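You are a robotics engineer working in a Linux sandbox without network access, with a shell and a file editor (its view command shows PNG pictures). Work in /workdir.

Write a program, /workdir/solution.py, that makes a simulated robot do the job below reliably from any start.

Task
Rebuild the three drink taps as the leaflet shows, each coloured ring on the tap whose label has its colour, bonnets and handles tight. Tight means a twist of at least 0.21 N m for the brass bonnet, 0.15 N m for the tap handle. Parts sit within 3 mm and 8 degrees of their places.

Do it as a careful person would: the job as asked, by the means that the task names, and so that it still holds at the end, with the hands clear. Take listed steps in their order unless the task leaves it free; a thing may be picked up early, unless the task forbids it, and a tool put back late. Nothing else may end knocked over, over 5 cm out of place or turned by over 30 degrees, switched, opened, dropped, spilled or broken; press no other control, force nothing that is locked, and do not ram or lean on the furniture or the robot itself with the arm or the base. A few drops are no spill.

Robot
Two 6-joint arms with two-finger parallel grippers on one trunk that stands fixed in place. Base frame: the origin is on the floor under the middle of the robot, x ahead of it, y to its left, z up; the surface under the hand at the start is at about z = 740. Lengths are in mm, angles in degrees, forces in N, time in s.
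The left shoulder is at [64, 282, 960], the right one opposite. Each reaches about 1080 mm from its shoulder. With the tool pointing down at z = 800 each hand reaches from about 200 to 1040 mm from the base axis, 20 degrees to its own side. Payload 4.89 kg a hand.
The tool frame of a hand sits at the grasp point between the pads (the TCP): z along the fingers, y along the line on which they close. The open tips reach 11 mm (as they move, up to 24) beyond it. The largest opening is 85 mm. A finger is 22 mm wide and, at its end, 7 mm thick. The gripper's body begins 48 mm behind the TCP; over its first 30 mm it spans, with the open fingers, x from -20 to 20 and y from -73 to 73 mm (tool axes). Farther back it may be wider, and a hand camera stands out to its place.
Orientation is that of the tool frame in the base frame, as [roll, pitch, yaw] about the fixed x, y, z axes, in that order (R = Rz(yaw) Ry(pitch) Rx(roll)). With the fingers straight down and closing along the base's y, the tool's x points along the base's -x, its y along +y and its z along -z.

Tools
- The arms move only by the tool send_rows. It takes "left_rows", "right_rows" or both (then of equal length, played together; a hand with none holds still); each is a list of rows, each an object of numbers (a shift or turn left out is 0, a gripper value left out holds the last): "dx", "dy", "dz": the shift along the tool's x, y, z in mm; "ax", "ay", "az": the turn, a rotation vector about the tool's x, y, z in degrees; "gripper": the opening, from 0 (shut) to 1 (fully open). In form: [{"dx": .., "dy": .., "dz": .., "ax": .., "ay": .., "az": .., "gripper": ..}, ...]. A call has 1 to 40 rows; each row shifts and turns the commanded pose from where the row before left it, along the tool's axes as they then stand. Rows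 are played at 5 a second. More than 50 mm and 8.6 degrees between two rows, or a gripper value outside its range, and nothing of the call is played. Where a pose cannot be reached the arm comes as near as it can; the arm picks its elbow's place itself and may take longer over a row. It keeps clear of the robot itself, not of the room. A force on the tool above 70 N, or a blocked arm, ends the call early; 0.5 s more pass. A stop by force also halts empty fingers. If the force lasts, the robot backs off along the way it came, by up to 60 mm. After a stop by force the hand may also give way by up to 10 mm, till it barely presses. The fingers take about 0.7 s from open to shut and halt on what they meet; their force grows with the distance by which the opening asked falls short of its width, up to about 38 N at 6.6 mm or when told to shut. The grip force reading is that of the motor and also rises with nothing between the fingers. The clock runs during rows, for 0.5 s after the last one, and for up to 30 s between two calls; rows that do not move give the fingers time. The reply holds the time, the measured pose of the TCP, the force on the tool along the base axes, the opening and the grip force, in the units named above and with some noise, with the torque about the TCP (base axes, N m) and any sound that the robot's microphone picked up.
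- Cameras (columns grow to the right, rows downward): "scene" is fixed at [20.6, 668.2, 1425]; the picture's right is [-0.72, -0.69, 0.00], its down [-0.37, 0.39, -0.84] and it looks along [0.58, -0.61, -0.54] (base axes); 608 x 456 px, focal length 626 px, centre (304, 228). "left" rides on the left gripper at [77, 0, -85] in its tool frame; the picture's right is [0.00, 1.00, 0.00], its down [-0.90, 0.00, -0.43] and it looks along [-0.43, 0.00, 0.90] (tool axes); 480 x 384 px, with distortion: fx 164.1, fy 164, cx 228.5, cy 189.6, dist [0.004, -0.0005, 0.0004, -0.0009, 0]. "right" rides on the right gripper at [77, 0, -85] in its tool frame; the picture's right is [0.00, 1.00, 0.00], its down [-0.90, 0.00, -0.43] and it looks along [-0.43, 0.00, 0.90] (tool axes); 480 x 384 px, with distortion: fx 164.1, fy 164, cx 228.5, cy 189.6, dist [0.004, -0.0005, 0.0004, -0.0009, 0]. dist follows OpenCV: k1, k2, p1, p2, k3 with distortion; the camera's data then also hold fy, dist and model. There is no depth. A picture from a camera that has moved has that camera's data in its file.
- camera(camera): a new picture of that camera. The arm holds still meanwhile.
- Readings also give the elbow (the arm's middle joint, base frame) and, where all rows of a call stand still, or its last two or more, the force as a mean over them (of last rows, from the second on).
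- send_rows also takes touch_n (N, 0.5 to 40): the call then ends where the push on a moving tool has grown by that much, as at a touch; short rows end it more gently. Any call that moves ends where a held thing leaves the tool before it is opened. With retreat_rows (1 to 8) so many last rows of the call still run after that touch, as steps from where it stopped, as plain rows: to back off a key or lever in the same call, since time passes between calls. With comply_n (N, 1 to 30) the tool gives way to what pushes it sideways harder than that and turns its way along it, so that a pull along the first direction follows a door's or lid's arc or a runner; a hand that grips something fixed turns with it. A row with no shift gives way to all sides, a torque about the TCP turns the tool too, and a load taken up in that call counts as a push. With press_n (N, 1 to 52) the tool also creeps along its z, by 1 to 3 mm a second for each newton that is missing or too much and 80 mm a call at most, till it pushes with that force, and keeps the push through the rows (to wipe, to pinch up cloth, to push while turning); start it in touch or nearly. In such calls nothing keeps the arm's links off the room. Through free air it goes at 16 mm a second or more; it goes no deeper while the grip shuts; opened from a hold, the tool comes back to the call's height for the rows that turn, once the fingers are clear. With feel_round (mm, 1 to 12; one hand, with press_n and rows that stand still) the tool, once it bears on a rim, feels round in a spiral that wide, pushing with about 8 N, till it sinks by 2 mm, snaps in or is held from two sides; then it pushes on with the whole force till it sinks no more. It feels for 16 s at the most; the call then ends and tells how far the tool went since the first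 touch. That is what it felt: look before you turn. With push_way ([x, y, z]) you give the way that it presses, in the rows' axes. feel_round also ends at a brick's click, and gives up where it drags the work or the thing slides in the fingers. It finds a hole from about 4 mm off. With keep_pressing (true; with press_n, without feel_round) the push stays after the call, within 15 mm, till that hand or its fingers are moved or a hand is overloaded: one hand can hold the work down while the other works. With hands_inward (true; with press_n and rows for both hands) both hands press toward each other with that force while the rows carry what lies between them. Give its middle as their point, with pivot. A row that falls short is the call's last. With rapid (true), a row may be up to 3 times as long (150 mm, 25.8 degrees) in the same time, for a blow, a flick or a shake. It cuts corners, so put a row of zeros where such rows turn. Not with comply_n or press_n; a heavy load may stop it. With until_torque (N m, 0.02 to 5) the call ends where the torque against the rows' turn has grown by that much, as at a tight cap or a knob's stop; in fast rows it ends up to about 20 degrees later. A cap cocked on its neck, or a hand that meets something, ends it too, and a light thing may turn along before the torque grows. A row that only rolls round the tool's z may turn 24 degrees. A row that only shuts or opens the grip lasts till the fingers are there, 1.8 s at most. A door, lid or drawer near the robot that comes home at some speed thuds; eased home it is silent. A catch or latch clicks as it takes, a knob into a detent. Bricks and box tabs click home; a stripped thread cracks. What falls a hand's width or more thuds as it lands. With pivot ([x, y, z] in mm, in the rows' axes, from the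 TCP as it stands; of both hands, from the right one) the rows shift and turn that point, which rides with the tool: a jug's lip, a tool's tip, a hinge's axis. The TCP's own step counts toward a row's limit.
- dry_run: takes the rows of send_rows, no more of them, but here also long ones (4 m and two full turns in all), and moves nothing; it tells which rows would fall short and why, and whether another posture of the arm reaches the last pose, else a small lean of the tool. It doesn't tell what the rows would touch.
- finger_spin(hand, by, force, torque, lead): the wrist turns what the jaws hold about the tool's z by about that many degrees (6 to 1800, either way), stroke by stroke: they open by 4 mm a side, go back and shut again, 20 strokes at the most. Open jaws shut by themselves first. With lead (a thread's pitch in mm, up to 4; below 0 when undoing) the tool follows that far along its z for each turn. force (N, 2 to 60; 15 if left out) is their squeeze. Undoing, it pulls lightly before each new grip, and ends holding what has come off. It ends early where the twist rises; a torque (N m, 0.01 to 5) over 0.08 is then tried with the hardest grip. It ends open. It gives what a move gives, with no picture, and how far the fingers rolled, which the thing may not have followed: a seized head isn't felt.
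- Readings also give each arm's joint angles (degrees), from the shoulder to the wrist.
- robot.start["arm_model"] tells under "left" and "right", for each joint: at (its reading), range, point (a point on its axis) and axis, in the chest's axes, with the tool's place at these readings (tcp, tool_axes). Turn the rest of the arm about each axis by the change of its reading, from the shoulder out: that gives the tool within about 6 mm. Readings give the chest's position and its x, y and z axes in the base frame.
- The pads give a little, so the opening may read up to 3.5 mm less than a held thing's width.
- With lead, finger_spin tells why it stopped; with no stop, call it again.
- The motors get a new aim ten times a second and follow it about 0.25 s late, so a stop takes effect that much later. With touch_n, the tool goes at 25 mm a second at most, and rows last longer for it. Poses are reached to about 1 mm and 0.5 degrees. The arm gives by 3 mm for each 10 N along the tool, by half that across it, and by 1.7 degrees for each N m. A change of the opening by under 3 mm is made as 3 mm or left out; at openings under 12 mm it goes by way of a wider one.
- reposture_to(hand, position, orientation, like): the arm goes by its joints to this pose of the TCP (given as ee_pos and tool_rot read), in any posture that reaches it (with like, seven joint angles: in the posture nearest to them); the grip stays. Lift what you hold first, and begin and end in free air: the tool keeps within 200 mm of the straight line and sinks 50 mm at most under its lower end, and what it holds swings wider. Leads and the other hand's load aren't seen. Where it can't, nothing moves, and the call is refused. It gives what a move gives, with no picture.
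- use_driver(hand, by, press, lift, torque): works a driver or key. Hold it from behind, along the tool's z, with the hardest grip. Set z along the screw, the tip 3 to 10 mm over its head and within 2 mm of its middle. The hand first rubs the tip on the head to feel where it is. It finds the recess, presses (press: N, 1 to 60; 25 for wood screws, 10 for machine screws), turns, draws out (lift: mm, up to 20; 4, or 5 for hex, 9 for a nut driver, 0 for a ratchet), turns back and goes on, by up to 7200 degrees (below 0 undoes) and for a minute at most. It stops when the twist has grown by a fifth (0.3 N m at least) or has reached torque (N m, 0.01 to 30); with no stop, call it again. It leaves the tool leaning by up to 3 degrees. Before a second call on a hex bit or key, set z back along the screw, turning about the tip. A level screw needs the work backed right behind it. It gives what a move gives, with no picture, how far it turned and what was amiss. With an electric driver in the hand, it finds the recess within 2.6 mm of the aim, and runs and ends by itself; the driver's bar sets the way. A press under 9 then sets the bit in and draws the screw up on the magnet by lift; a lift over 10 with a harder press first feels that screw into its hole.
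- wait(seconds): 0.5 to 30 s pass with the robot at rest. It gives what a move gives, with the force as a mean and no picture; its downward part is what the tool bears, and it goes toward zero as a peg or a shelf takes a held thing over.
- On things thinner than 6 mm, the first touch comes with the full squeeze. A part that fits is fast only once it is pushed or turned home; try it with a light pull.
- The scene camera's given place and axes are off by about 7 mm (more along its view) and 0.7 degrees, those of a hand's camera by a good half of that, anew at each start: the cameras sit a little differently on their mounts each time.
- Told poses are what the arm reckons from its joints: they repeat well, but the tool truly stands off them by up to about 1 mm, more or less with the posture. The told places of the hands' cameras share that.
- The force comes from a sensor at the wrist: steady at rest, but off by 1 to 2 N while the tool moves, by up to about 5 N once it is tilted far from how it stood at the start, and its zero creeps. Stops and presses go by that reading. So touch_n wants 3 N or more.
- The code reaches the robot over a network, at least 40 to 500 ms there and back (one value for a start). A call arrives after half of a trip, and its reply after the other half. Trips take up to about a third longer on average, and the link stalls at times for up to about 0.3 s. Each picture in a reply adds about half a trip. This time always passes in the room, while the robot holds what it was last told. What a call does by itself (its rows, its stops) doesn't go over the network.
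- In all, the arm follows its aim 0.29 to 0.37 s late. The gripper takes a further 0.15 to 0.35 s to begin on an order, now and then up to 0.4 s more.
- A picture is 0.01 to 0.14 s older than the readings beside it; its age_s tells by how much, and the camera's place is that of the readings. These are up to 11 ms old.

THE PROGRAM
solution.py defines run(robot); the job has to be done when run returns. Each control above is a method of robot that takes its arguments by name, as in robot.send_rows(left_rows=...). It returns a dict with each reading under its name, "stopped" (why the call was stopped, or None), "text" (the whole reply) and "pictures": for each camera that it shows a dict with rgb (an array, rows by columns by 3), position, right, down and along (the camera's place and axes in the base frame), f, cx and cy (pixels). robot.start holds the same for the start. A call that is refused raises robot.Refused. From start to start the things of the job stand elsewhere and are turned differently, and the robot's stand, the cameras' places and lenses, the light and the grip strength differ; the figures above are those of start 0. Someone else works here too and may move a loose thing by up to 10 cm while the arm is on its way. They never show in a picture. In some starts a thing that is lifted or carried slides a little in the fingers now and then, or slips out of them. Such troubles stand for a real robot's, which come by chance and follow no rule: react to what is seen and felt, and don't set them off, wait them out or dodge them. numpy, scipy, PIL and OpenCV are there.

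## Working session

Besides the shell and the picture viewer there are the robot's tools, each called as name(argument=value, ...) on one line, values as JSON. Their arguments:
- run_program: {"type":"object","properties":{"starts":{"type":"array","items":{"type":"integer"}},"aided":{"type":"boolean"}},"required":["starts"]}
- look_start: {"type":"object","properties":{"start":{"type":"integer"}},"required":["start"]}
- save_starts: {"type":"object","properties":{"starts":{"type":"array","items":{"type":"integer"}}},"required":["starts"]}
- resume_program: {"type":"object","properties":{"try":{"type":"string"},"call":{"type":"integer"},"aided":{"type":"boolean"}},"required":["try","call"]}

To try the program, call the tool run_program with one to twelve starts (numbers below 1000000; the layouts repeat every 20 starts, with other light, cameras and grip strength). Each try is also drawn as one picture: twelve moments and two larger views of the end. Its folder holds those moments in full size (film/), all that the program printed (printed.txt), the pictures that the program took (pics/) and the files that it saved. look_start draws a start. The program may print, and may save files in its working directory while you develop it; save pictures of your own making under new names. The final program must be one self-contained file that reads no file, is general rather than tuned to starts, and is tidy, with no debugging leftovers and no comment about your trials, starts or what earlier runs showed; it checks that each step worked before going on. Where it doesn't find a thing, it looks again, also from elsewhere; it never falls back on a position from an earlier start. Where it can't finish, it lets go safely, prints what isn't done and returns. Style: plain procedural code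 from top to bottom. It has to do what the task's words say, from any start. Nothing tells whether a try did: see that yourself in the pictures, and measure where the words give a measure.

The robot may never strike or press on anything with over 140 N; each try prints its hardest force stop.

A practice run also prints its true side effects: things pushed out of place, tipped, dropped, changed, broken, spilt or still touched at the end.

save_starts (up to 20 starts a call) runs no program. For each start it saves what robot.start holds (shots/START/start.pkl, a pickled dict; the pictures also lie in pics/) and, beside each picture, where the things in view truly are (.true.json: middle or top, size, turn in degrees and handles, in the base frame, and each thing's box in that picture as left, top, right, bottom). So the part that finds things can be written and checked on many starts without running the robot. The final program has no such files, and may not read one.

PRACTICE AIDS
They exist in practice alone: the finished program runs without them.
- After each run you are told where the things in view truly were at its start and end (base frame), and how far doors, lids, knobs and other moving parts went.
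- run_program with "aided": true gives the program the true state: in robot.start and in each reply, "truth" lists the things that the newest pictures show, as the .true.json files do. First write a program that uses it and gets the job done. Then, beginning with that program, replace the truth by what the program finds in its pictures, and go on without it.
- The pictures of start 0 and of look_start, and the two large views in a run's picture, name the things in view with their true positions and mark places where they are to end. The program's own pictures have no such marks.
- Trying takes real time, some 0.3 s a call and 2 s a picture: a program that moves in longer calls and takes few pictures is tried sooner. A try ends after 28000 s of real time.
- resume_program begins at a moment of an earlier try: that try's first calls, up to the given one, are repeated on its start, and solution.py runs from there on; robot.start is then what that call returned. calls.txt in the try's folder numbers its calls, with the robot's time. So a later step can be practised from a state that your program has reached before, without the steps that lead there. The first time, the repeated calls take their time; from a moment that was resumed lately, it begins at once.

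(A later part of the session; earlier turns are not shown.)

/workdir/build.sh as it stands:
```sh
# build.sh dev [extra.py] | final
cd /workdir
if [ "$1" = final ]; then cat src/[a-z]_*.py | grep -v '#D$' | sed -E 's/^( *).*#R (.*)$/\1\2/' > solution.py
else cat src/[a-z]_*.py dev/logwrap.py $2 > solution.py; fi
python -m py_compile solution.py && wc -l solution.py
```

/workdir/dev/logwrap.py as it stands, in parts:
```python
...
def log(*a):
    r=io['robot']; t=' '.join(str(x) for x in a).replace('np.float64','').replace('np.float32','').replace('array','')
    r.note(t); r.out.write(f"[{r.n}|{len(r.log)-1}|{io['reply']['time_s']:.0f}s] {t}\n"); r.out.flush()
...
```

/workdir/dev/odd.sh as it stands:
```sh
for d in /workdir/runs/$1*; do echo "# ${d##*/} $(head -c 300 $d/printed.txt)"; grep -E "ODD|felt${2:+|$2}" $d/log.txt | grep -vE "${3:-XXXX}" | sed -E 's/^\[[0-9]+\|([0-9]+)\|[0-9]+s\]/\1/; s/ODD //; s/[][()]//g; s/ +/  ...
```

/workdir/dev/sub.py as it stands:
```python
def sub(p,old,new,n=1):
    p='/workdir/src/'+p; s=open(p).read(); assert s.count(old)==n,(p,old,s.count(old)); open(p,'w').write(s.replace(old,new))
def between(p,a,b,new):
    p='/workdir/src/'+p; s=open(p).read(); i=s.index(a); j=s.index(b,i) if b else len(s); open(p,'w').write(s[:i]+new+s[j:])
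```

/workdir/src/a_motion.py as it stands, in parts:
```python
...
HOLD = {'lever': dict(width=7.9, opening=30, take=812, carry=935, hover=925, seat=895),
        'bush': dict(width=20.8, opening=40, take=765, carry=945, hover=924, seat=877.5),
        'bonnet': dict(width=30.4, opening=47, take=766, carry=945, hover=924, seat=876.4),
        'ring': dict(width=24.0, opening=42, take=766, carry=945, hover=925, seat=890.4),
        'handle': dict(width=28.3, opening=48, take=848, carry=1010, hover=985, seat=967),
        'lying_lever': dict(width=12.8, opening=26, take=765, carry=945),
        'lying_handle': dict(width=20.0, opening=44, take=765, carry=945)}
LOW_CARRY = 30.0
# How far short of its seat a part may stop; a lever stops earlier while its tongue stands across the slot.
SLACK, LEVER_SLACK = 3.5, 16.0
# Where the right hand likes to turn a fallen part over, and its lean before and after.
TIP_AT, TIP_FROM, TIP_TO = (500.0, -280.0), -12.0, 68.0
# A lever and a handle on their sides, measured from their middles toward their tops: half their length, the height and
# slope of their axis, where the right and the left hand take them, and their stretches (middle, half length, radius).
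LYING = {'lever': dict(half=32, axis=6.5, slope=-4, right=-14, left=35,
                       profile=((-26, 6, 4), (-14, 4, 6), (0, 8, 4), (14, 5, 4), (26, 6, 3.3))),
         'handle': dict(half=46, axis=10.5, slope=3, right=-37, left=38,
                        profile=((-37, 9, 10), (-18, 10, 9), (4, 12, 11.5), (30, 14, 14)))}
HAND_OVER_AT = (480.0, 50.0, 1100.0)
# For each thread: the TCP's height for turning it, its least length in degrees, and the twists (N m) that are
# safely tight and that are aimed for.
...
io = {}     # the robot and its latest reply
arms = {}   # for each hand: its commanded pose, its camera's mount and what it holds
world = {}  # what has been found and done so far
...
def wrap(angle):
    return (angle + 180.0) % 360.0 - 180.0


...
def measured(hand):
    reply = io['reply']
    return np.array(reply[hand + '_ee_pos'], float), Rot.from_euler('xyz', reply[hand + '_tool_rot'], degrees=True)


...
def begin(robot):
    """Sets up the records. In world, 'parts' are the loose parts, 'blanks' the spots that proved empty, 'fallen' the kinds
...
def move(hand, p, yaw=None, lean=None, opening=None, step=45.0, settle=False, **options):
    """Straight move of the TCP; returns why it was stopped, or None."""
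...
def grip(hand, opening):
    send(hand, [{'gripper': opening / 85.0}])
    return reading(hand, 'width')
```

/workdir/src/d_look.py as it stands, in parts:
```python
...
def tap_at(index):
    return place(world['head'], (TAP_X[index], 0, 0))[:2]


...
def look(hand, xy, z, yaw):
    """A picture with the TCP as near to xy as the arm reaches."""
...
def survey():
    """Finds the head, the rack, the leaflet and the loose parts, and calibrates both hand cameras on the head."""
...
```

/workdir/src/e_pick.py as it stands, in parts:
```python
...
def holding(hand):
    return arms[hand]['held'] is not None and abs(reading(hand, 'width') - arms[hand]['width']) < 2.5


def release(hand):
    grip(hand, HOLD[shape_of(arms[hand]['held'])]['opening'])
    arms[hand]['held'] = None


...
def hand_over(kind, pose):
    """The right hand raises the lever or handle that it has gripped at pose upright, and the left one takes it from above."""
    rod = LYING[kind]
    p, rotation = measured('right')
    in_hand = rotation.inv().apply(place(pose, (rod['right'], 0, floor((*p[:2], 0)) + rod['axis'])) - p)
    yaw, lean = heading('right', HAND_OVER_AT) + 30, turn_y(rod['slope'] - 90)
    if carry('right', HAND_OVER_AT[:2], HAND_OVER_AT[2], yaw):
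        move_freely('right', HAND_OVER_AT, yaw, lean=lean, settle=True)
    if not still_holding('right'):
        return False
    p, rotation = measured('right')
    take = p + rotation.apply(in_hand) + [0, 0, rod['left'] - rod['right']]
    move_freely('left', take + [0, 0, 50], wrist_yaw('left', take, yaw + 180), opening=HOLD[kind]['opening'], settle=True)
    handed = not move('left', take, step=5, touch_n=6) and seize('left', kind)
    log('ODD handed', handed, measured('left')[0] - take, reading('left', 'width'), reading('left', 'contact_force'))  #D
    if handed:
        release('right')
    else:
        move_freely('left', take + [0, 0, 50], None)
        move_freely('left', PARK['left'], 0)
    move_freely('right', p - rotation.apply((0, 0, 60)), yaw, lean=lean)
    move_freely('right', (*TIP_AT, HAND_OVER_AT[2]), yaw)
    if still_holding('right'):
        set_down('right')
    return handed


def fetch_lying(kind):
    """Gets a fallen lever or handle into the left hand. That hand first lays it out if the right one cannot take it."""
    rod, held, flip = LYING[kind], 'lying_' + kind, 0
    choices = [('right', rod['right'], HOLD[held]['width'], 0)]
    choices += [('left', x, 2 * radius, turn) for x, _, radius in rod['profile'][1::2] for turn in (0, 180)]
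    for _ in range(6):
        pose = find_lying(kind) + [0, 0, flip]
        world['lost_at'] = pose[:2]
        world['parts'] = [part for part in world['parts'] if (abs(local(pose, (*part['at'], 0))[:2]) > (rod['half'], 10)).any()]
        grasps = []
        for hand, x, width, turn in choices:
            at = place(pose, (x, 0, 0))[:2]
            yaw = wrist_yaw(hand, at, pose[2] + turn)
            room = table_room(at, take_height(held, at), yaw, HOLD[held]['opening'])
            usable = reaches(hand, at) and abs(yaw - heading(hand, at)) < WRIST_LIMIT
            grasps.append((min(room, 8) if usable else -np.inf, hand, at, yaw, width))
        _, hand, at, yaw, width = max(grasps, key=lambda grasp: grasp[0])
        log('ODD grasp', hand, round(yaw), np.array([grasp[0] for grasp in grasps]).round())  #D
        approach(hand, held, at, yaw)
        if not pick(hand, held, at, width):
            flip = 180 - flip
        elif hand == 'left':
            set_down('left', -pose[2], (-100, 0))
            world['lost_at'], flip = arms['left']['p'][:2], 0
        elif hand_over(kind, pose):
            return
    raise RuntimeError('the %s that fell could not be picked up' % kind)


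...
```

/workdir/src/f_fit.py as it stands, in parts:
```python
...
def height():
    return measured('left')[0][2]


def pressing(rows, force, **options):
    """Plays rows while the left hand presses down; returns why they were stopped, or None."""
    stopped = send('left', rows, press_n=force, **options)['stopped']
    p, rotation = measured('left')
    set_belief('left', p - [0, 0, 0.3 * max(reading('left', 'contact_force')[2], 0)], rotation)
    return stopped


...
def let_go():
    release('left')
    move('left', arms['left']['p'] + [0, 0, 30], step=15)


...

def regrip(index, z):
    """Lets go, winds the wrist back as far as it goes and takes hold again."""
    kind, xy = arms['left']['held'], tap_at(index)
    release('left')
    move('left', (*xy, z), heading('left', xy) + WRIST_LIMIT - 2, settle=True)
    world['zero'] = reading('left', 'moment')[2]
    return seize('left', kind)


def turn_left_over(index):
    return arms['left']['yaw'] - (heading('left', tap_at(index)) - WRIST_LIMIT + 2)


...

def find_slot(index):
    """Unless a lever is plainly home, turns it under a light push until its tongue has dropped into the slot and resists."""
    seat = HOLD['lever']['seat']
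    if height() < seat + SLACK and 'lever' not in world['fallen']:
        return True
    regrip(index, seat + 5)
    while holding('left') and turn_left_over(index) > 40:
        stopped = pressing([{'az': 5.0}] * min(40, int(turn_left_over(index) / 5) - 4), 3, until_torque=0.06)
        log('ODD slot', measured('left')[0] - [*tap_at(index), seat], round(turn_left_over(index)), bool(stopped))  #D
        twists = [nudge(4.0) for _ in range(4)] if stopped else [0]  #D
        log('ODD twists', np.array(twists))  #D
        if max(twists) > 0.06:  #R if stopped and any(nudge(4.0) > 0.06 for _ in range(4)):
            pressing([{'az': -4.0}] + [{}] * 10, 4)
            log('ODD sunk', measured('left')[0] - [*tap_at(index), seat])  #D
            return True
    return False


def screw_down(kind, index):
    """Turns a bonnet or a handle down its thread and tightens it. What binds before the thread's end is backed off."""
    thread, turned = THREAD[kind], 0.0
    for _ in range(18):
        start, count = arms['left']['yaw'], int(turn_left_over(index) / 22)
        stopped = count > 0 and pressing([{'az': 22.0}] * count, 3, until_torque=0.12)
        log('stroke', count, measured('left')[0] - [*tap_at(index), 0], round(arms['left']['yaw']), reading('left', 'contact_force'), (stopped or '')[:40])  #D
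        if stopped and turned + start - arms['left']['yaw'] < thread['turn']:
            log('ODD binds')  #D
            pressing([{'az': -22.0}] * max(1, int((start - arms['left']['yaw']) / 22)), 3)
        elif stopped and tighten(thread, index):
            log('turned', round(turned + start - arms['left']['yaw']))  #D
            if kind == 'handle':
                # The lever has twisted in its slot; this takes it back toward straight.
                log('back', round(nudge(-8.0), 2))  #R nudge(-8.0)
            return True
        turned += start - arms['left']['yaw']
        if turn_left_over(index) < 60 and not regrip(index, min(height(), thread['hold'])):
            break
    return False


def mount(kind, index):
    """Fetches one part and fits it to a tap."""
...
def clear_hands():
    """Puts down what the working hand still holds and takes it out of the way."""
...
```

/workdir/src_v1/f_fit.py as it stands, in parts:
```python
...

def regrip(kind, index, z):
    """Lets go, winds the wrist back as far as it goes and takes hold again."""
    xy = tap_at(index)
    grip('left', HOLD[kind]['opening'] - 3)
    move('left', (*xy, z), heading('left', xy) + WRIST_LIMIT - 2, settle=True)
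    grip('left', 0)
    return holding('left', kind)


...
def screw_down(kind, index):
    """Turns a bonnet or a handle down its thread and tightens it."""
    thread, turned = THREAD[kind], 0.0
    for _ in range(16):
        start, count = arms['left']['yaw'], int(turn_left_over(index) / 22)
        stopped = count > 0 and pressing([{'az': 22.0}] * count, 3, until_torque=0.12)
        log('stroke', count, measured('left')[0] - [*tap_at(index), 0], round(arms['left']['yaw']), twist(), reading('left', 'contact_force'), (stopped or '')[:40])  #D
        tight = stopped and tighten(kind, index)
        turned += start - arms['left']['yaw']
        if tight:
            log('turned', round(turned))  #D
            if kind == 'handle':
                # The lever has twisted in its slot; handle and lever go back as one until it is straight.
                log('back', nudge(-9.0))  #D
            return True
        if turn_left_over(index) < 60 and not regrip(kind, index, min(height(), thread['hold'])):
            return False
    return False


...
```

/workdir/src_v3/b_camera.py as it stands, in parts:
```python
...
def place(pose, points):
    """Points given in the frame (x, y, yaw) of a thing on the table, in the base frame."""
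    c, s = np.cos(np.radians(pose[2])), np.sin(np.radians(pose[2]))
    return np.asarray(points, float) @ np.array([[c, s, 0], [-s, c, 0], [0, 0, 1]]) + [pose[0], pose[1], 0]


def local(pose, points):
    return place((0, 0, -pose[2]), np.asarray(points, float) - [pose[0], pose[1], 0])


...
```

```bash
cd /workdir && W=100 sh dev/odd.sh 040 XXXX "far lever|far handle|width lever|width handle" | cut -c1-900
```

```text
# 040_start411 
104 forced 'lever', 0 -187. -131. 935. 30. -60.; 136 slot -0.04 -0.68 4.5 328 True; 141 twists -0.01 0.06 0.05 0.05; 143 sunk 0.06 -0.88 4.5 ; 146 OK
164 forced 'lever', 1 -76. -123. 934. 119. -128.; 184 lies -53, -70, 746, 172, -103, 94; 194 near lever 0.59 653.81 177.39 264. ; 195 grasp right -96 -19. -19. -19. -21. -21.; 197 FAIL the hand has no room round the lying_lever -53, -70, 746, 172, -103, 94
217 forced 'lever', 2 45. -139. 935. 198. -220.; 237 lies -53, -70, 746, 172, -103, 94, 104, -152, 746, 235, -269, 94; 247 near lever 0.57 654.07 177.34 264. ; 248 grasp right -96 -20. -20. -20. -21. -21.; 250 FAIL the hand has no room round the lying_lever -53, -70, 746, 172, -103, 94, 104, -152, 746, 23; 255 end -89, -1, 861, -2, 2, -53, -70, 746, 75, 94, 104, -152, 746, 104, 94
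271 forced 'handle', 1 -116. -134. 1010. 81. -109.; 289 lies -106, -133, 753, 90, -115, 87; 299 near handle 0.74 600.84 239.44 262. ; 300 grasp left 82 -inf -9. 5. 0. 0.; 311 width lying_handle 21.3; 313 lies -106, -132, 753, 91, -114, 87; 323 near handle 0.74 601.03 239.34 262. ; 324 grasp left 82 0. 0. 0. 8. -14.; 335 width lying_handle 20.7; 337 lies -106, -132, 753, 91, -114, 87; 347 near handle 0.72 601.63 238.42 262. ; 348 grasp left 82 -inf -8. 4. 0. 0.; 359 width lying_handle 21.3; 361 lies -106, -132, 753, 91, -114, 87; 371 near handle 0.73 601.52 239.34 262. ; 372 grasp left 82 0. 0. 0. 8. -14.; 383 width lying_handle 20.7; 385 lies -106, -132, 753, 91, -114, 87; 395 near handle 0.73 602.23 238.7 262. ; 396 grasp left 82 -inf -8. 4. 0. 0.; 407 width lying_handle 21.3; 409 lies -106, -131, 753, 91, -113, 87; 419 near handle 0.73 602.52 238.62 262. ; 420 grasp left 82 0. 0. 0. 8.
# 040_start412 
107 forced 'lever', 0 -91. -0. 935. 236. -196.; 134 lies -136, -107, 746, 195, -89, 94; 144 near lever 0.71 675.39 104.86 28. ; 145 grasp left -152 -8. -8. 8. 8. 8.; 165 lies 17, -162, 746, 46, -152, 94; 175 near lever 0.63 539.37 191.67 8. ; 176 grasp right 8 8 8 8 8 8; 193 handed True 0.24 -0.1 -0.54 8.0 -2.7, 1.1, 0.9; 212 slot 0.33 -0.15 4.4 327 True; 217 twists 0. 0.06 0.03 0.06; 219 slot -0.07 0.15 2.9 112 False; 220 twists 0; 222 slot 0.63 -0.15 2.1 22 False; 223 twists 0; 226 FAIL the lever did not go fully home 
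244 forced 'lever', 1 -86. -176. 935. 111. -72.; 264 lies -147, -160, 746, 168, -41, 94; 274 near lever 0.71 699.33 153.76 248. ; 275 grasp left -112 -inf 8. 8. 8. 8.; 295 lies 17, -161, 746, 48, -153, 94; 305 near lever 0.56 539.15 189.17 356. ; 306 grasp right -4 8. 8. -inf 8. -inf; 323 handed True -0.63 -0.91 0.08 8.0 0, 0.5, 0.5; 340 slot 0.13 -0.87 5.3 333 True; 345 twists 0.06 0.08 0.06 0.05; 347 sunk 0.33 -0.87 5.3 ; 350 OK
370 forced 'lever', 2 90. -35. 936. 80. -295.; 390 lies 129, -39, 758, 50, -319, 96; 413 near lever 0.48 786.62 59.6 88. ; 414 grasp left 88 -inf -13. -13. -13. -13.; 416 FAIL the hand has no room round the lying_lever 129, -39, 758, 50, -319, 96; 420 end -91, 1, 861, 174, 1, 1, 1, 861, -2, 2, 129, -39, 758, -88, 96
434 forced 'handle', 0 10. -282. 966. -30. -60.; 460 in hand True 1.1, -0.9, -35.6, 3; 
# 040_start413 
107 forced 'lever', 0 -122. -31. 934. 146. 5.; 127 lies -53, 13, 758, 224, 29, 94; 158 near lever 0.34 226.55 -240.7 96. ; 175 near lever 0.28 901.79 -497.27 88. ; 180 FAIL the lever that fell was not found -53, 13, 758, 224, 29, 94
199 forced 'lever', 1 -90. -140. 935. 147. -109.; 219 lies -53, 13, 758, 224, 29, 94, -69, -120, 746, 174, -95, 94; 229 near lever 0.62 623.41 103.54 292. ; 230 grasp right -68 8. 8. 8. 6. 6.; 247 handed True -0.49 -0.03 0.52 8.1 -0.6, 0.3, 0.4; 264 slot -0.62 -0.54 1.4 255 True; 269 twists 0.01 -0.01 0. 0.03; 271 slot 0.48 0.66 0.7 77 True; 276 twists 0.02 0.02 0.02 0.01; 278 slot 1.78 0.56 1.9 51 True; 283 twists -0.01 0. 0.01 -0.02; 286 FAIL the lever did not go fully home -53, 13, 758, 224, 29, 94
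306 forced 'lever', 2 90. -105. 935. 330. -124.; 326 lies -53, 13, 758, 225, 28, 94, 147, -108, 746, 385, -142, 94; 336 near lever 0.68 648.11 -109.73 280. ; 337 grasp left -80 6. 6. 6. 8. 8.; 355 lies -53, 13, 758, 225, 28, 94, 151, -150, 746, 378, -183, 94; 365 near lever 0.65 606.01 -117.23 358. ; 366 grasp right -2 8 8 8 8 8; 383 handed True 0.32 0.35 0.5 8.1 -1.6, 1, -0.1; 401 slot 0.14 -0.08 4.9 329 True; 406 twists 0.09 0.09 0.08 0.06; 408 sunk 0.24 -0.18 4.9 ; 411 OK; 415 end -53, 13, 758, -128, 94, -1, 0, 861, 0, 2, 90, 0, 861, 179, 2
432 forced 'handle', 2 0. -140. 1011. 234. -133.; 450 lies -31, -128, 753, 208, -114, 87; 460 near handle 0.7 620.21 62.57 304. ; 461 grasp right -56 8. 8. 8. -2. -2.; 478 handed True -0.11 0.5 -0.54 28.3 -0.7, 0.5, 1.4; 489 in hand True 1.2, 0.7, -41.8, 0; 
# 040_start414 
105 forced 'lever', 0 -85. 32. 935. 190. -164.; 125 lies -145, 127, 746, 78, -179, 94; 135 near lever 0.7 440.42 151.1 256. ; 136 grasp right -104 5. 5. -8. -16. -16.; 153 handed True -0.09 -0.5 -0.67 7.9 -0.6, 0.2, 0.2; 170 slot 0.54 -0.53 4.9 327 True; 175 twists 0.03 0.08 0.07 0.06; 177 sunk 0.84 -0.43 5.3 ; 180 OK
197 forced 'lever', 1 0. 34. 935. 222. -86.; 217 lies -35, -120, 746, 348, -183, 94; 227 near lever 0.66 532.92 -105.5 44. ; 228 grasp right 44 8. 8. 8. 7. -4.; 245 handed True 0.19 -0.44 -0.53 7.9 -1, 0.3, 0.4; 265 slot 0.17 -0.09 -2. 210 True; 270 twists 0. 0.06 0.03 0.06; 272 sunk 0.17 0.11 -4.4 ; 275 OK
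293 forced 'lever', 2 90. 184. 935. 122. 59.; 313 lies 65, 126, 750, 165, 11, 78; 323 near lever 0.66 649.01 139.06 280. ; 324 grasp right -80 6. 6. -9. -16. -21.; 341 handed True -0.31 -0.13 0.14 7.9 -0.9, 0.6, -0.3; 361 slot 0.3 -0.36 4.4 327 True; 366 twists 0.04 0.03 0.04 0.06; 368 sunk 0.6 -0.46 4.4 ; 371 OK; 375 end -89, -1, 861, 178, 2, 1, -1, 861, 178, 2, 91, -1, 861, 178, 2
391 forced 'handle', 2 44. 289. 1010. 8. 59.; 409 lies 102, 298, 765, 24, 116, 107; 417 near handle 0.77 711.01 302.2 358. ; 418 grasp left -2 -inf -15. -inf -9. -inf; 420 FAIL the hand has no room round the lying_handle 102, 298, 765, 24, 116, 107; 
# 040_start415 
106 forced 'lever', 0 -132. -13. 935. 118. -58.; 126 lies -171, -28, 762, 75, -60, 102; 136 near lever 0.54 572.68 242.95 282. ; 137 grasp left -78 -10. -10. -23. -9. -23.; 139 FAIL the hand has no room round the lying_lever -171, -28, 762, 75, -60, 102
158 forced 'lever', 1 -230. -140. 934. -12. -152.; 178 lies -171, -28, 762, 75, -61, 102, -254, -62, 770, -13, -71, 94; 191 near lever 0.52 572.53 243.42 282. ; 192 grasp left -78 -11. -11. -23. -10. -23.; 194 FAIL the hand has no room round the lying_lever -171, -28, 762, 75, -61, 102, -254, -62, 770, -1
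213 forced 'lever', 2 -238. -54. 934. 4. -68.; 233 lies -171, -28, 762, 76, -61, 102, -256, -62, 770, -15, -70, 94, -273, -9, 770, -17, -15, 94; 243 near lever 0.52 572.23 242.48 282. ; 244 grasp left -78 -10. -10. -23. -9. -23.; 246 FAIL the hand has no room round the lying_lever -171, -28, 762, 76, -61, 102, -256, -62, 770, -1; 251 end -171, -28, 762, -163, 102, -256, -62, 770, 24, 94, -273, -9, 770, 131, 94
265 forced 'handle', 2 -306. 59. 1010. -30. 60.; 290 in hand True 0.7, 0.2, -37.7, 1; 
# 040_start416 
106 forced 'lever', 0 -90. 1. 935. 186. -25.; 133 lies -39, -9, 758, 216, -69, 94; 155 near lever 0.25 872.02 -159.91 268. ; 168 near lever 0.3 225.94 -190.32 268. ; 185 FAIL the lever that fell was not found -39, -9, 758, 216, -69, 94
202 forced 'lever', 1 -222. -87. 935. 30. -0.; 232 felt 3 1.89 -1.53 10.9 -0.8, 0.6, -0.1 stopped in row 5 left hand: it sank and bears again, or i; 237 slot 0.39 -0.53 6. 324 True; 242 twists 0. 0.08 0.01 0.05; 244 sunk 0.49 -0.83 6. ; 247 OK
265 forced 'lever', 2 -225. -57. 936. 48. 24.; 285 lies -39, -9, 758, 217, -69, 94, -198, -25, 746, 90, 29, 94; 293 near lever 0.61 687.46 237.95 300. ; 294 grasp left -60 -inf -9. -3. 4. -8.; 311 lies -39, -9, 758, 217, -69, 94, -63, -152, 746, 101, -156, 94; 321 near lever 0.64 531.97 134.37 358. ; 322 grasp right -2 8. 8. 8. 8. 8.; 339 handed True -0.06 0.07 -1.07 8.0 0, -0.3, 0.5; 357 slot 0.57 -0.49 4.6 326 True; 362 twists -0.01 0.03 0.06 0.09; 364 sunk 0.67 -0.69 4.6 ; 367 OK; 371 end -39, -9, 758, 14, 94, 1, 0, 861, -1, 2, 89, 0, 861, 178, 3
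388 forced 'handle', 2 60. -140. 1010. 198. -232.; 406 lies -54, -319, 753, -6, -284, 87; 416 near handle 0.71 363.33 164.98 192. ; 417 grasp right 192 8 8 8 8 8; 434 handed True 0.27 0.41 -0.05 28.8 2.4, -1.5, 0.5; 444 in hand True 1.5, -0.4, -43.7, 1; 
```

```bash
cd /workdir/dev && python - <<'E'
from sub import *
between('a_motion.py',"# A lever and a handle on their sides","HAND_OVER_AT","""# A lever and a handle on their sides, measured from their middles toward their tops: half their length, the height and
# slope of their axis, where to grip them (place, width), where the left hand takes them over, and their stretches
# (middle, half length, radius).
LYING = {'lever': dict(half=32, axis=6.5, slope=-4, grips=((-14, 12.8), (14, 7.9)), top=35,
                       profile=((-26, 6, 4), (-14, 4, 6), (0, 8, 4), (14, 5, 4), (26, 6, 3.3))),
         'handle': dict(half=46, axis=10.5, slope=3, grips=((-37, 20.0), (30, 28.3)), top=33.5,
                        profile=((-37, 9, 10), (-18, 10, 9), (4, 12, 11.5), (30, 14, 14)))}
""")
sub('a_motion.py',"dict(width=12.8, opening=26,","dict(opening=26,")
sub('a_motion.py',"dict(width=20.0, opening=44,","dict(opening=44,")
sub('a_motion.py',"SLACK, LEVER_SLACK = 3.5, 16.0\n","SLACK, LEVER_SLACK = 3.5, 16.0\n# The TCP's height when the shut jaws touch the top of a lever that is home.\nLEVER_TOP = 917.0\n")
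sub('e_pick.py',"""    rod = LYING[kind]
    p, rotation = measured('right')
    in_hand = rotation.inv().apply(place(pose, (rod['right'], 0,""","""    rod = LYING[kind]
    foot, (p, rotation) = rod['grips'][0][0], measured('right')
    in_hand = rotation.inv().apply(place(pose, (foot, 0,""")
sub('e_pick.py',"rod['left'] - rod['right']]","rod['top'] - foot]")
sub('e_pick.py',"""    choices = [('right', rod['right'], HOLD[held]['width'], 0)]
    choices += [('left', x, 2 * radius, turn) for x, _, radius in rod['profile'][1::2] for turn in (0, 180)]
""","""    choices = [('right', *rod['grips'][0], 0)] + [('left', x, width, turn) for x, width in rod['grips'] for turn in (0, 180)]
""")
sub('f_fit.py','''def regrip(index, z):
    """Lets go, winds the wrist back as far as it goes and takes hold again."""
    kind, xy = arms['left']['held'], tap_at(index)
    release('left')
''','''def regrip(kind, index, z):
    """Opens the jaws, winds the wrist back as far as it goes and takes hold of the part on a tap."""
    xy = tap_at(index)
    grip('left', HOLD[kind]['opening'])
''')
sub('f_fit.py',"not regrip(index, min(","not regrip(kind, index, min(")
between('f_fit.py','def find_slot','def screw_down','''def lever_is_home(index):
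    """Lets go of a lever and feels for its top with the shut jaws."""
    if holding('left'):
        release('left')
    move('left', (*tap_at(index), LEVER_TOP + 20), step=15)
    grip('left', 0)
    touched = move('left', (*tap_at(index), LEVER_TOP - 8), step=3, touch_n=4)
    felt = height()
    log('ODD top', felt, bool(touched))  #D
    move('left', (*tap_at(index), LEVER_TOP + 20), step=15)
    return touched and felt < LEVER_TOP + 4


def find_slot(index):
    """Unless a lever is plainly home, turns it under a light push until its tongue has dropped into the slot."""
    seat = HOLD['lever']['seat']
    if (height() < seat + SLACK and 'lever' not in world['fallen']) or lever_is_home(index):
        return True
    for _ in range(3):
        if regrip('lever', index, seat + 5):
            pressing([{'az': 5.0}] * 40, 3, until_torque=0.15)
        log('ODD slot', measured('left')[0] - [*tap_at(index), seat], round(turn_left_over(index)))  #D
        if lever_is_home(index):
            return True
    return False


''')
E
cat > x10.py <<'E'
# levers put in across their slots on purpose, and one dropped handle
real_wrist=wrist_yaw
real_over=over_tap
def over_tap(index):
    aim=real_over(index)
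    if arms['left']['held']=='lever' and aim is not None:
        move('left',arms['left']['p'],arms['left']['yaw']+(0,70,-50)[index]*(1 if world['head'][0]%2<1 else -1)); world['fallen'].add('lever')
    return aim
def main(robot):
    begin(robot); survey()
    for index in range(3):
        try: mount('lever',index); log('ODD OK')
        except RuntimeError as e:
            log('ODD FAIL',e); world['lever']=index+1
            if holding('left'): let_go()
    look('left',tap_at(1),1000,world['head'][2]+90)
    log('ODD end',[(local(world['head'],t['centre']).round().tolist(),round(wrap(t['yaw']-world['head'][2])),t['tilt']) for t in io['robot'].truth if t['name']=='tap lever'])
    clear_hands()
E
cd .. && sh build.sh dev dev/x10.py
```

```text
1410 solution.py
```

run_program(starts=[417,418,419], aided=true)

```text
start 417: the program ran to its end; ended at 305 s after 168 calls; force stops 0; side effects: none; picture: runs/041_start417/film.png
truly, at the start (base frame, mm): tap head middle [610.0, 47.0, 796.0], turned -98.0 degrees; tap lever middle [657.0, 257.0, 777.0], turned -75.0 degrees; nylon bush middle [735.0, -123.0, 744.0], turned 4.0 degrees; blue ring middle [559.0, -138.0, 747.0], turned -76.0 degrees; tap lever middle [715.0, 273.0, 777.0], turned -75.0 degrees; nylon bush middle [396.0, -277.0, 744.0], turned 15.0 degrees; red ring middle [644.0, -158.0, 747.0], turned -147.0 degrees; tap lever middle [773.0, 289.0, 777.0], turned -75.0 degrees; nylon bush middle [480.0, -237.0, 744.0], turned 120.0 degrees; yellow ring middle [413.0, 74.0, 747.0], turned 78.0 degrees; brass bonnet middle [550.0, -283.0, 750.0], turned 68.0 degrees; tap handle middle [641.0, 315.0, 810.0], turned 105.0 degrees; brass bonnet middle [489.0, 239.0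, 750.0], turned -68.0 degrees; tap handle middle [699.0, 331.0, 810.0], turned 105.0 degrees; brass bonnet middle [630.0, -306.0, 750.0], turned 66.0 degrees; tap handle middle [757.0, 347.0, 810.0], turned 105.0 degrees
truly, at the end (base frame, mm): tap head middle [610.0, 47.0, 796.0], turned -98.0 degrees; tap lever middle [601.0, 140.0, 861.0], turned -97.0 degrees; nylon bush middle [735.0, -123.0, 744.0], turned 4.0 degrees; blue ring middle [559.0, -138.0, 747.0], turned -76.0 degrees; tap lever middle [589.0, 50.0, 861.0], turned -103.0 degrees; nylon bush middle [396.0, -277.0, 744.0], turned 15.0 degrees; red ring middle [644.0, -158.0, 747.0], turned -147.0 degrees; tap lever middle [577.0, -39.0, 861.0], turned -93.0 degrees; nylon bush middle [480.0, -237.0, 744.0], turned 120.0 degrees; yellow ring middle [413.0, 74.0, 747.0], turned 78.0 degrees; brass bonnet middle [550.0, -283.0, 750.0], turned 68.0 degrees; tap handle middle [641.0, 315.0, 810.0], turned 105.0 degrees; brass bonnet middle [489.0, 239.0, 750.0], turned -68.0 degrees; tap handle middle [699.0, 331.0, 810.0], turned 105.0 degrees; brass bonnet middle [630.0, -306.0, 750.0], turned 66.0 degrees; tap handle middle [757.0, 347.0, 810.0], turned 105.0 degrees

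start 418: the program ran to its end; ended at 299 s after 171 calls; force stops 0; side effects: none; picture: runs/041_start418/film.png
truly, at the start (base frame, mm): tap head middle [621.0, 74.0, 796.0], turned -87.0 degrees; tap lever middle [592.0, 345.0, 777.0], turned -68.0 degrees; nylon bush middle [751.0, -269.0, 744.0], turned 47.0 degrees; blue ring middle [742.0, -89.0, 747.0], turned -42.0 degrees; tap lever middle [648.0, 368.0, 777.0], turned -68.0 degrees; nylon bush middle [421.0, -128.0, 744.0], turned -101.0 degrees; red ring middle [472.0, 42.0, 747.0], turned -129.0 degrees; tap lever middle [703.0, 391.0, 777.0], turned -68.0 degrees; nylon bush middle [669.0, -298.0, 744.0], turned 82.0 degrees; yellow ring middle [452.0, -283.0, 747.0], turned 138.0 degrees; brass bonnet middle [544.0, -143.0, 750.0], turned -116.0 degrees; tap handle middle [570.0, 401.0, 810.0], turned 112.0 degrees; brass bonnet middle [470.0, -67.0, 750.0], turned -31.0 degrees; tap handle middle [625.0, 423.0, 810.0], turned 112.0 degrees; brass bonnet middle [385.0, 121.0, 750.0], turned 60.0 degrees; tap handle middle [680.0, 446.0, 810.0], turned 112.0 degrees
truly, at the end (base frame, mm): tap head middle [621.0, 74.0, 796.0], turned -87.0 degrees; tap lever middle [594.0, 162.0, 861.0], turned -87.0 degrees; nylon bush middle [751.0, -269.0, 744.0], turned 47.0 degrees; tap lever middle [600.0, 73.0, 861.0], turned -92.0 degrees; nylon bush middle [421.0, -128.0, 744.0], turned -101.0 degrees; red ring middle [472.0, 42.0, 747.0], turned -129.0 degrees; tap lever middle [606.0, -17.0, 861.0], turned -92.0 degrees; nylon bush middle [669.0, -298.0, 744.0], turned 82.0 degrees; yellow ring middle [452.0, -283.0, 747.0], turned 138.0 degrees; brass bonnet middle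 [544.0, -143.0, 750.0], turned -116.0 degrees; tap handle middle [570.0, 401.0, 810.0], turned 112.0 degrees; brass bonnet middle [470.0, -67.0, 750.0], turned -31.0 degrees; tap handle middle [625.0, 423.0, 810.0], turned 112.0 degrees; brass bonnet middle [385.0, 121.0, 750.0], turned 60.0 degrees; tap handle middle [680.0, 446.0, 810.0], turned 112.0 degrees; catch cup middle [515.0, 660.0, 769.0], turned -90.0 degrees

start 419: the program ran to its end; ended at 386 s after 204 calls; force stops 0; side effects: none; picture: runs/041_start419/film.png
truly, at the start (base frame, mm): tap head middle [645.0, 147.0, 796.0], turned -93.0 degrees; tap lever middle [596.0, 366.0, 777.0], turned -72.0 degrees; nylon bush middle [596.0, -175.0, 744.0], turned 97.0 degrees; blue ring middle [765.0, 12.0, 747.0], turned -12.0 degrees; tap lever middle [653.0, 385.0, 777.0], turned -72.0 degrees; nylon bush middle [701.0, -59.0, 744.0], turned -36.0 degrees; red ring middle [696.0, -123.0, 747.0], turned 45.0 degrees; tap lever middle [710.0, 403.0, 777.0], turned -72.0 degrees; nylon bush middle [521.0, 47.0, 744.0], turned 79.0 degrees; yellow ring middle [536.0, -179.0, 747.0], turned -24.0 degrees; brass bonnet middle [697.0, -241.0, 750.0], turned -54.0 degrees; tap handle middle [577.0, 424.0, 810.0], turned 108.0 degrees; brass bonnet middle [552.0, -67.0, 750.0], turned 176.0 degrees; tap handle middle [634.0, 442.0, 810.0], turned 108.0 degrees; brass bonnet middle [504.0, 199.0, 750.0], turned -177.0 degrees; tap handle middle [692.0, 460.0, 810.0], turned 108.0 degrees
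truly, at the end (base frame, mm): tap head middle [645.0, 147.0, 796.0], turned -93.0 degrees; tap lever middle [629.0, 238.0, 861.0], turned -92.0 degrees; nylon bush middle [596.0, -175.0, 744.0], turned 97.0 degrees; tap lever middle [625.0, 148.0, 861.0], turned -97.0 degrees; nylon bush middle [701.0, -59.0, 744.0], turned -36.0 degrees; red ring middle [696.0, -123.0, 747.0], turned 45.0 degrees; tap lever middle [621.0, 58.0, 861.0], turned -89.0 degrees; nylon bush middle [521.0, 47.0, 744.0], turned 79.0 degrees; yellow ring middle [536.0, -179.0, 747.0], turned -24.0 degrees; brass bonnet middle [697.0, -241.0, 750.0], turned -54.0 degrees; tap handle middle [577.0, 424.0, 810.0], turned 108.0 degrees; brass bonnet middle [552.0, -67.0, 750.0], turned 176.0 degrees; tap handle middle [634.0, 442.0, 810.0], turned 108.0 degrees; brass bonnet middle [504.0, 199.0, 750.0], turned -177.0 degrees; tap handle middle [692.0, 460.0, 810.0], turned 108.0 degrees; drying rack middle [644.0, 413.0, 758.0], turned -72.0 degrees
```

```bash
cd /workdir && W=110 sh dev/odd.sh 041 "lowered|LOST" | cut -c1-1400
```

```text
# 041_start417 
119 lowered 0.31 0.23 1.6 0, 0.9, 1.5 stopped in row 11 left hand: the force; 124 top 916.1 True; 126 OK; 150 lowered 0.1 -0.17 10.2 1.1, 0, 0.9 stopped in row 9 left hand: the force ; 155 top 925.0 True; 161 slot -0.3 0.03 3.1 136; 166 top 915.5 True; 168 OK; 192 lowered 0.5 0.23 10.2 1.1, 0.8, 0.9 stopped in row 8 left hand: the force ; 197 top 915.4 True; 199 OK; 203 end -90, -1, 861, 1, 2, 1, -1, 861, -5, 2, 91, -1, 861, 5, 2; 
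# 041_start418 
110 lowered -0.19 0.06 0.7 -0.7, -0.2, 0.2 stopped in row 11 left hand: the force; 115 top 916.1 True; 117 OK; 141 lowered 0.08 -0.41 10. -0.7, -0.9, 0.7 stopped in row 8 left hand: the force ; 146 top 925.3 True; 152 slot 0.28 -0.11 -1.9 136; 157 top 916.5 True; 159 OK; 183 lowered 0.55 0.12 9.3 -0.5, -0.3, 0.7 stopped in row 8 left hand: the force ; 188 top 925.2 True; 194 slot -0.05 -0.18 3.4 136; 199 top 916.3 True; 201 OK; 205 end -89, -1, 861, -1, 1, -0, -1, 861, -6, 2, 90, -0, 861, -6, 2; 
# 041_start419 
119 lowered -0.59 -0.05 0.5 0.3, -0.1, 0.6 stopped in row 11 left hand: the force; 124 top 916.0 True; 126 OK; 150 lowered -0. -0.14 22.1 0.1, 0.7, 0.3 stopped in row 4 left hand: the force ; 152 felt 3 2.7 0.16 19.8 -0.4, 0.4, 6.9 ; 154 lowered 2.8 -0.14 19.8 0.8, 0.5, 0.0 stopped in row 3 left hand: the force ; 156 felt 4 5.3 -4.14 17.7 4.4, 8.5, 6.1 ; 158 lowered 5.2 -4.34 17.7 0.4, 1.2, -0.1 stopped in row 3 left hand: the force ; 160 felt 6 3.8 -1.34 17.2 -1.3, -2, 5.9 ; 163 lowered 0.4 0.86 19.2 0.7, -0.8, -0.5 stopped in row 3 left hand: the force ; 165 put back; 175 lowered 0.69 0.05 7.6 0.6, 0.1, 0.7 stopped in row 13 left hand: the force; 201 lowered -0.1 -0.44 9.7 0.4, 0.1, 1.3 stopped in row 8 left hand: the force ; 206 top 924.9 True; 212 slot -0.1 -0.04 -1.1 136; 217 top 916.0 True; 219 OK; 243 lowered -0.32 -0.24 9.5 -0.1, 0.4, 1.6 stopped in row 8 left hand: the force ; 248 top 916.1 True; 250 OK; 254 end -89, 0, 861, 1, 1, 1, 0, 861, -4, 2, 91, 0, 861, 4, 3; 
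```

```bash
cd /workdir && sed -i 's/^LEVER_TOP = 917.0/LEVER_TOP = 916.0/' src/a_motion.py && sh build.sh dev
```

```text
1392 solution.py
```

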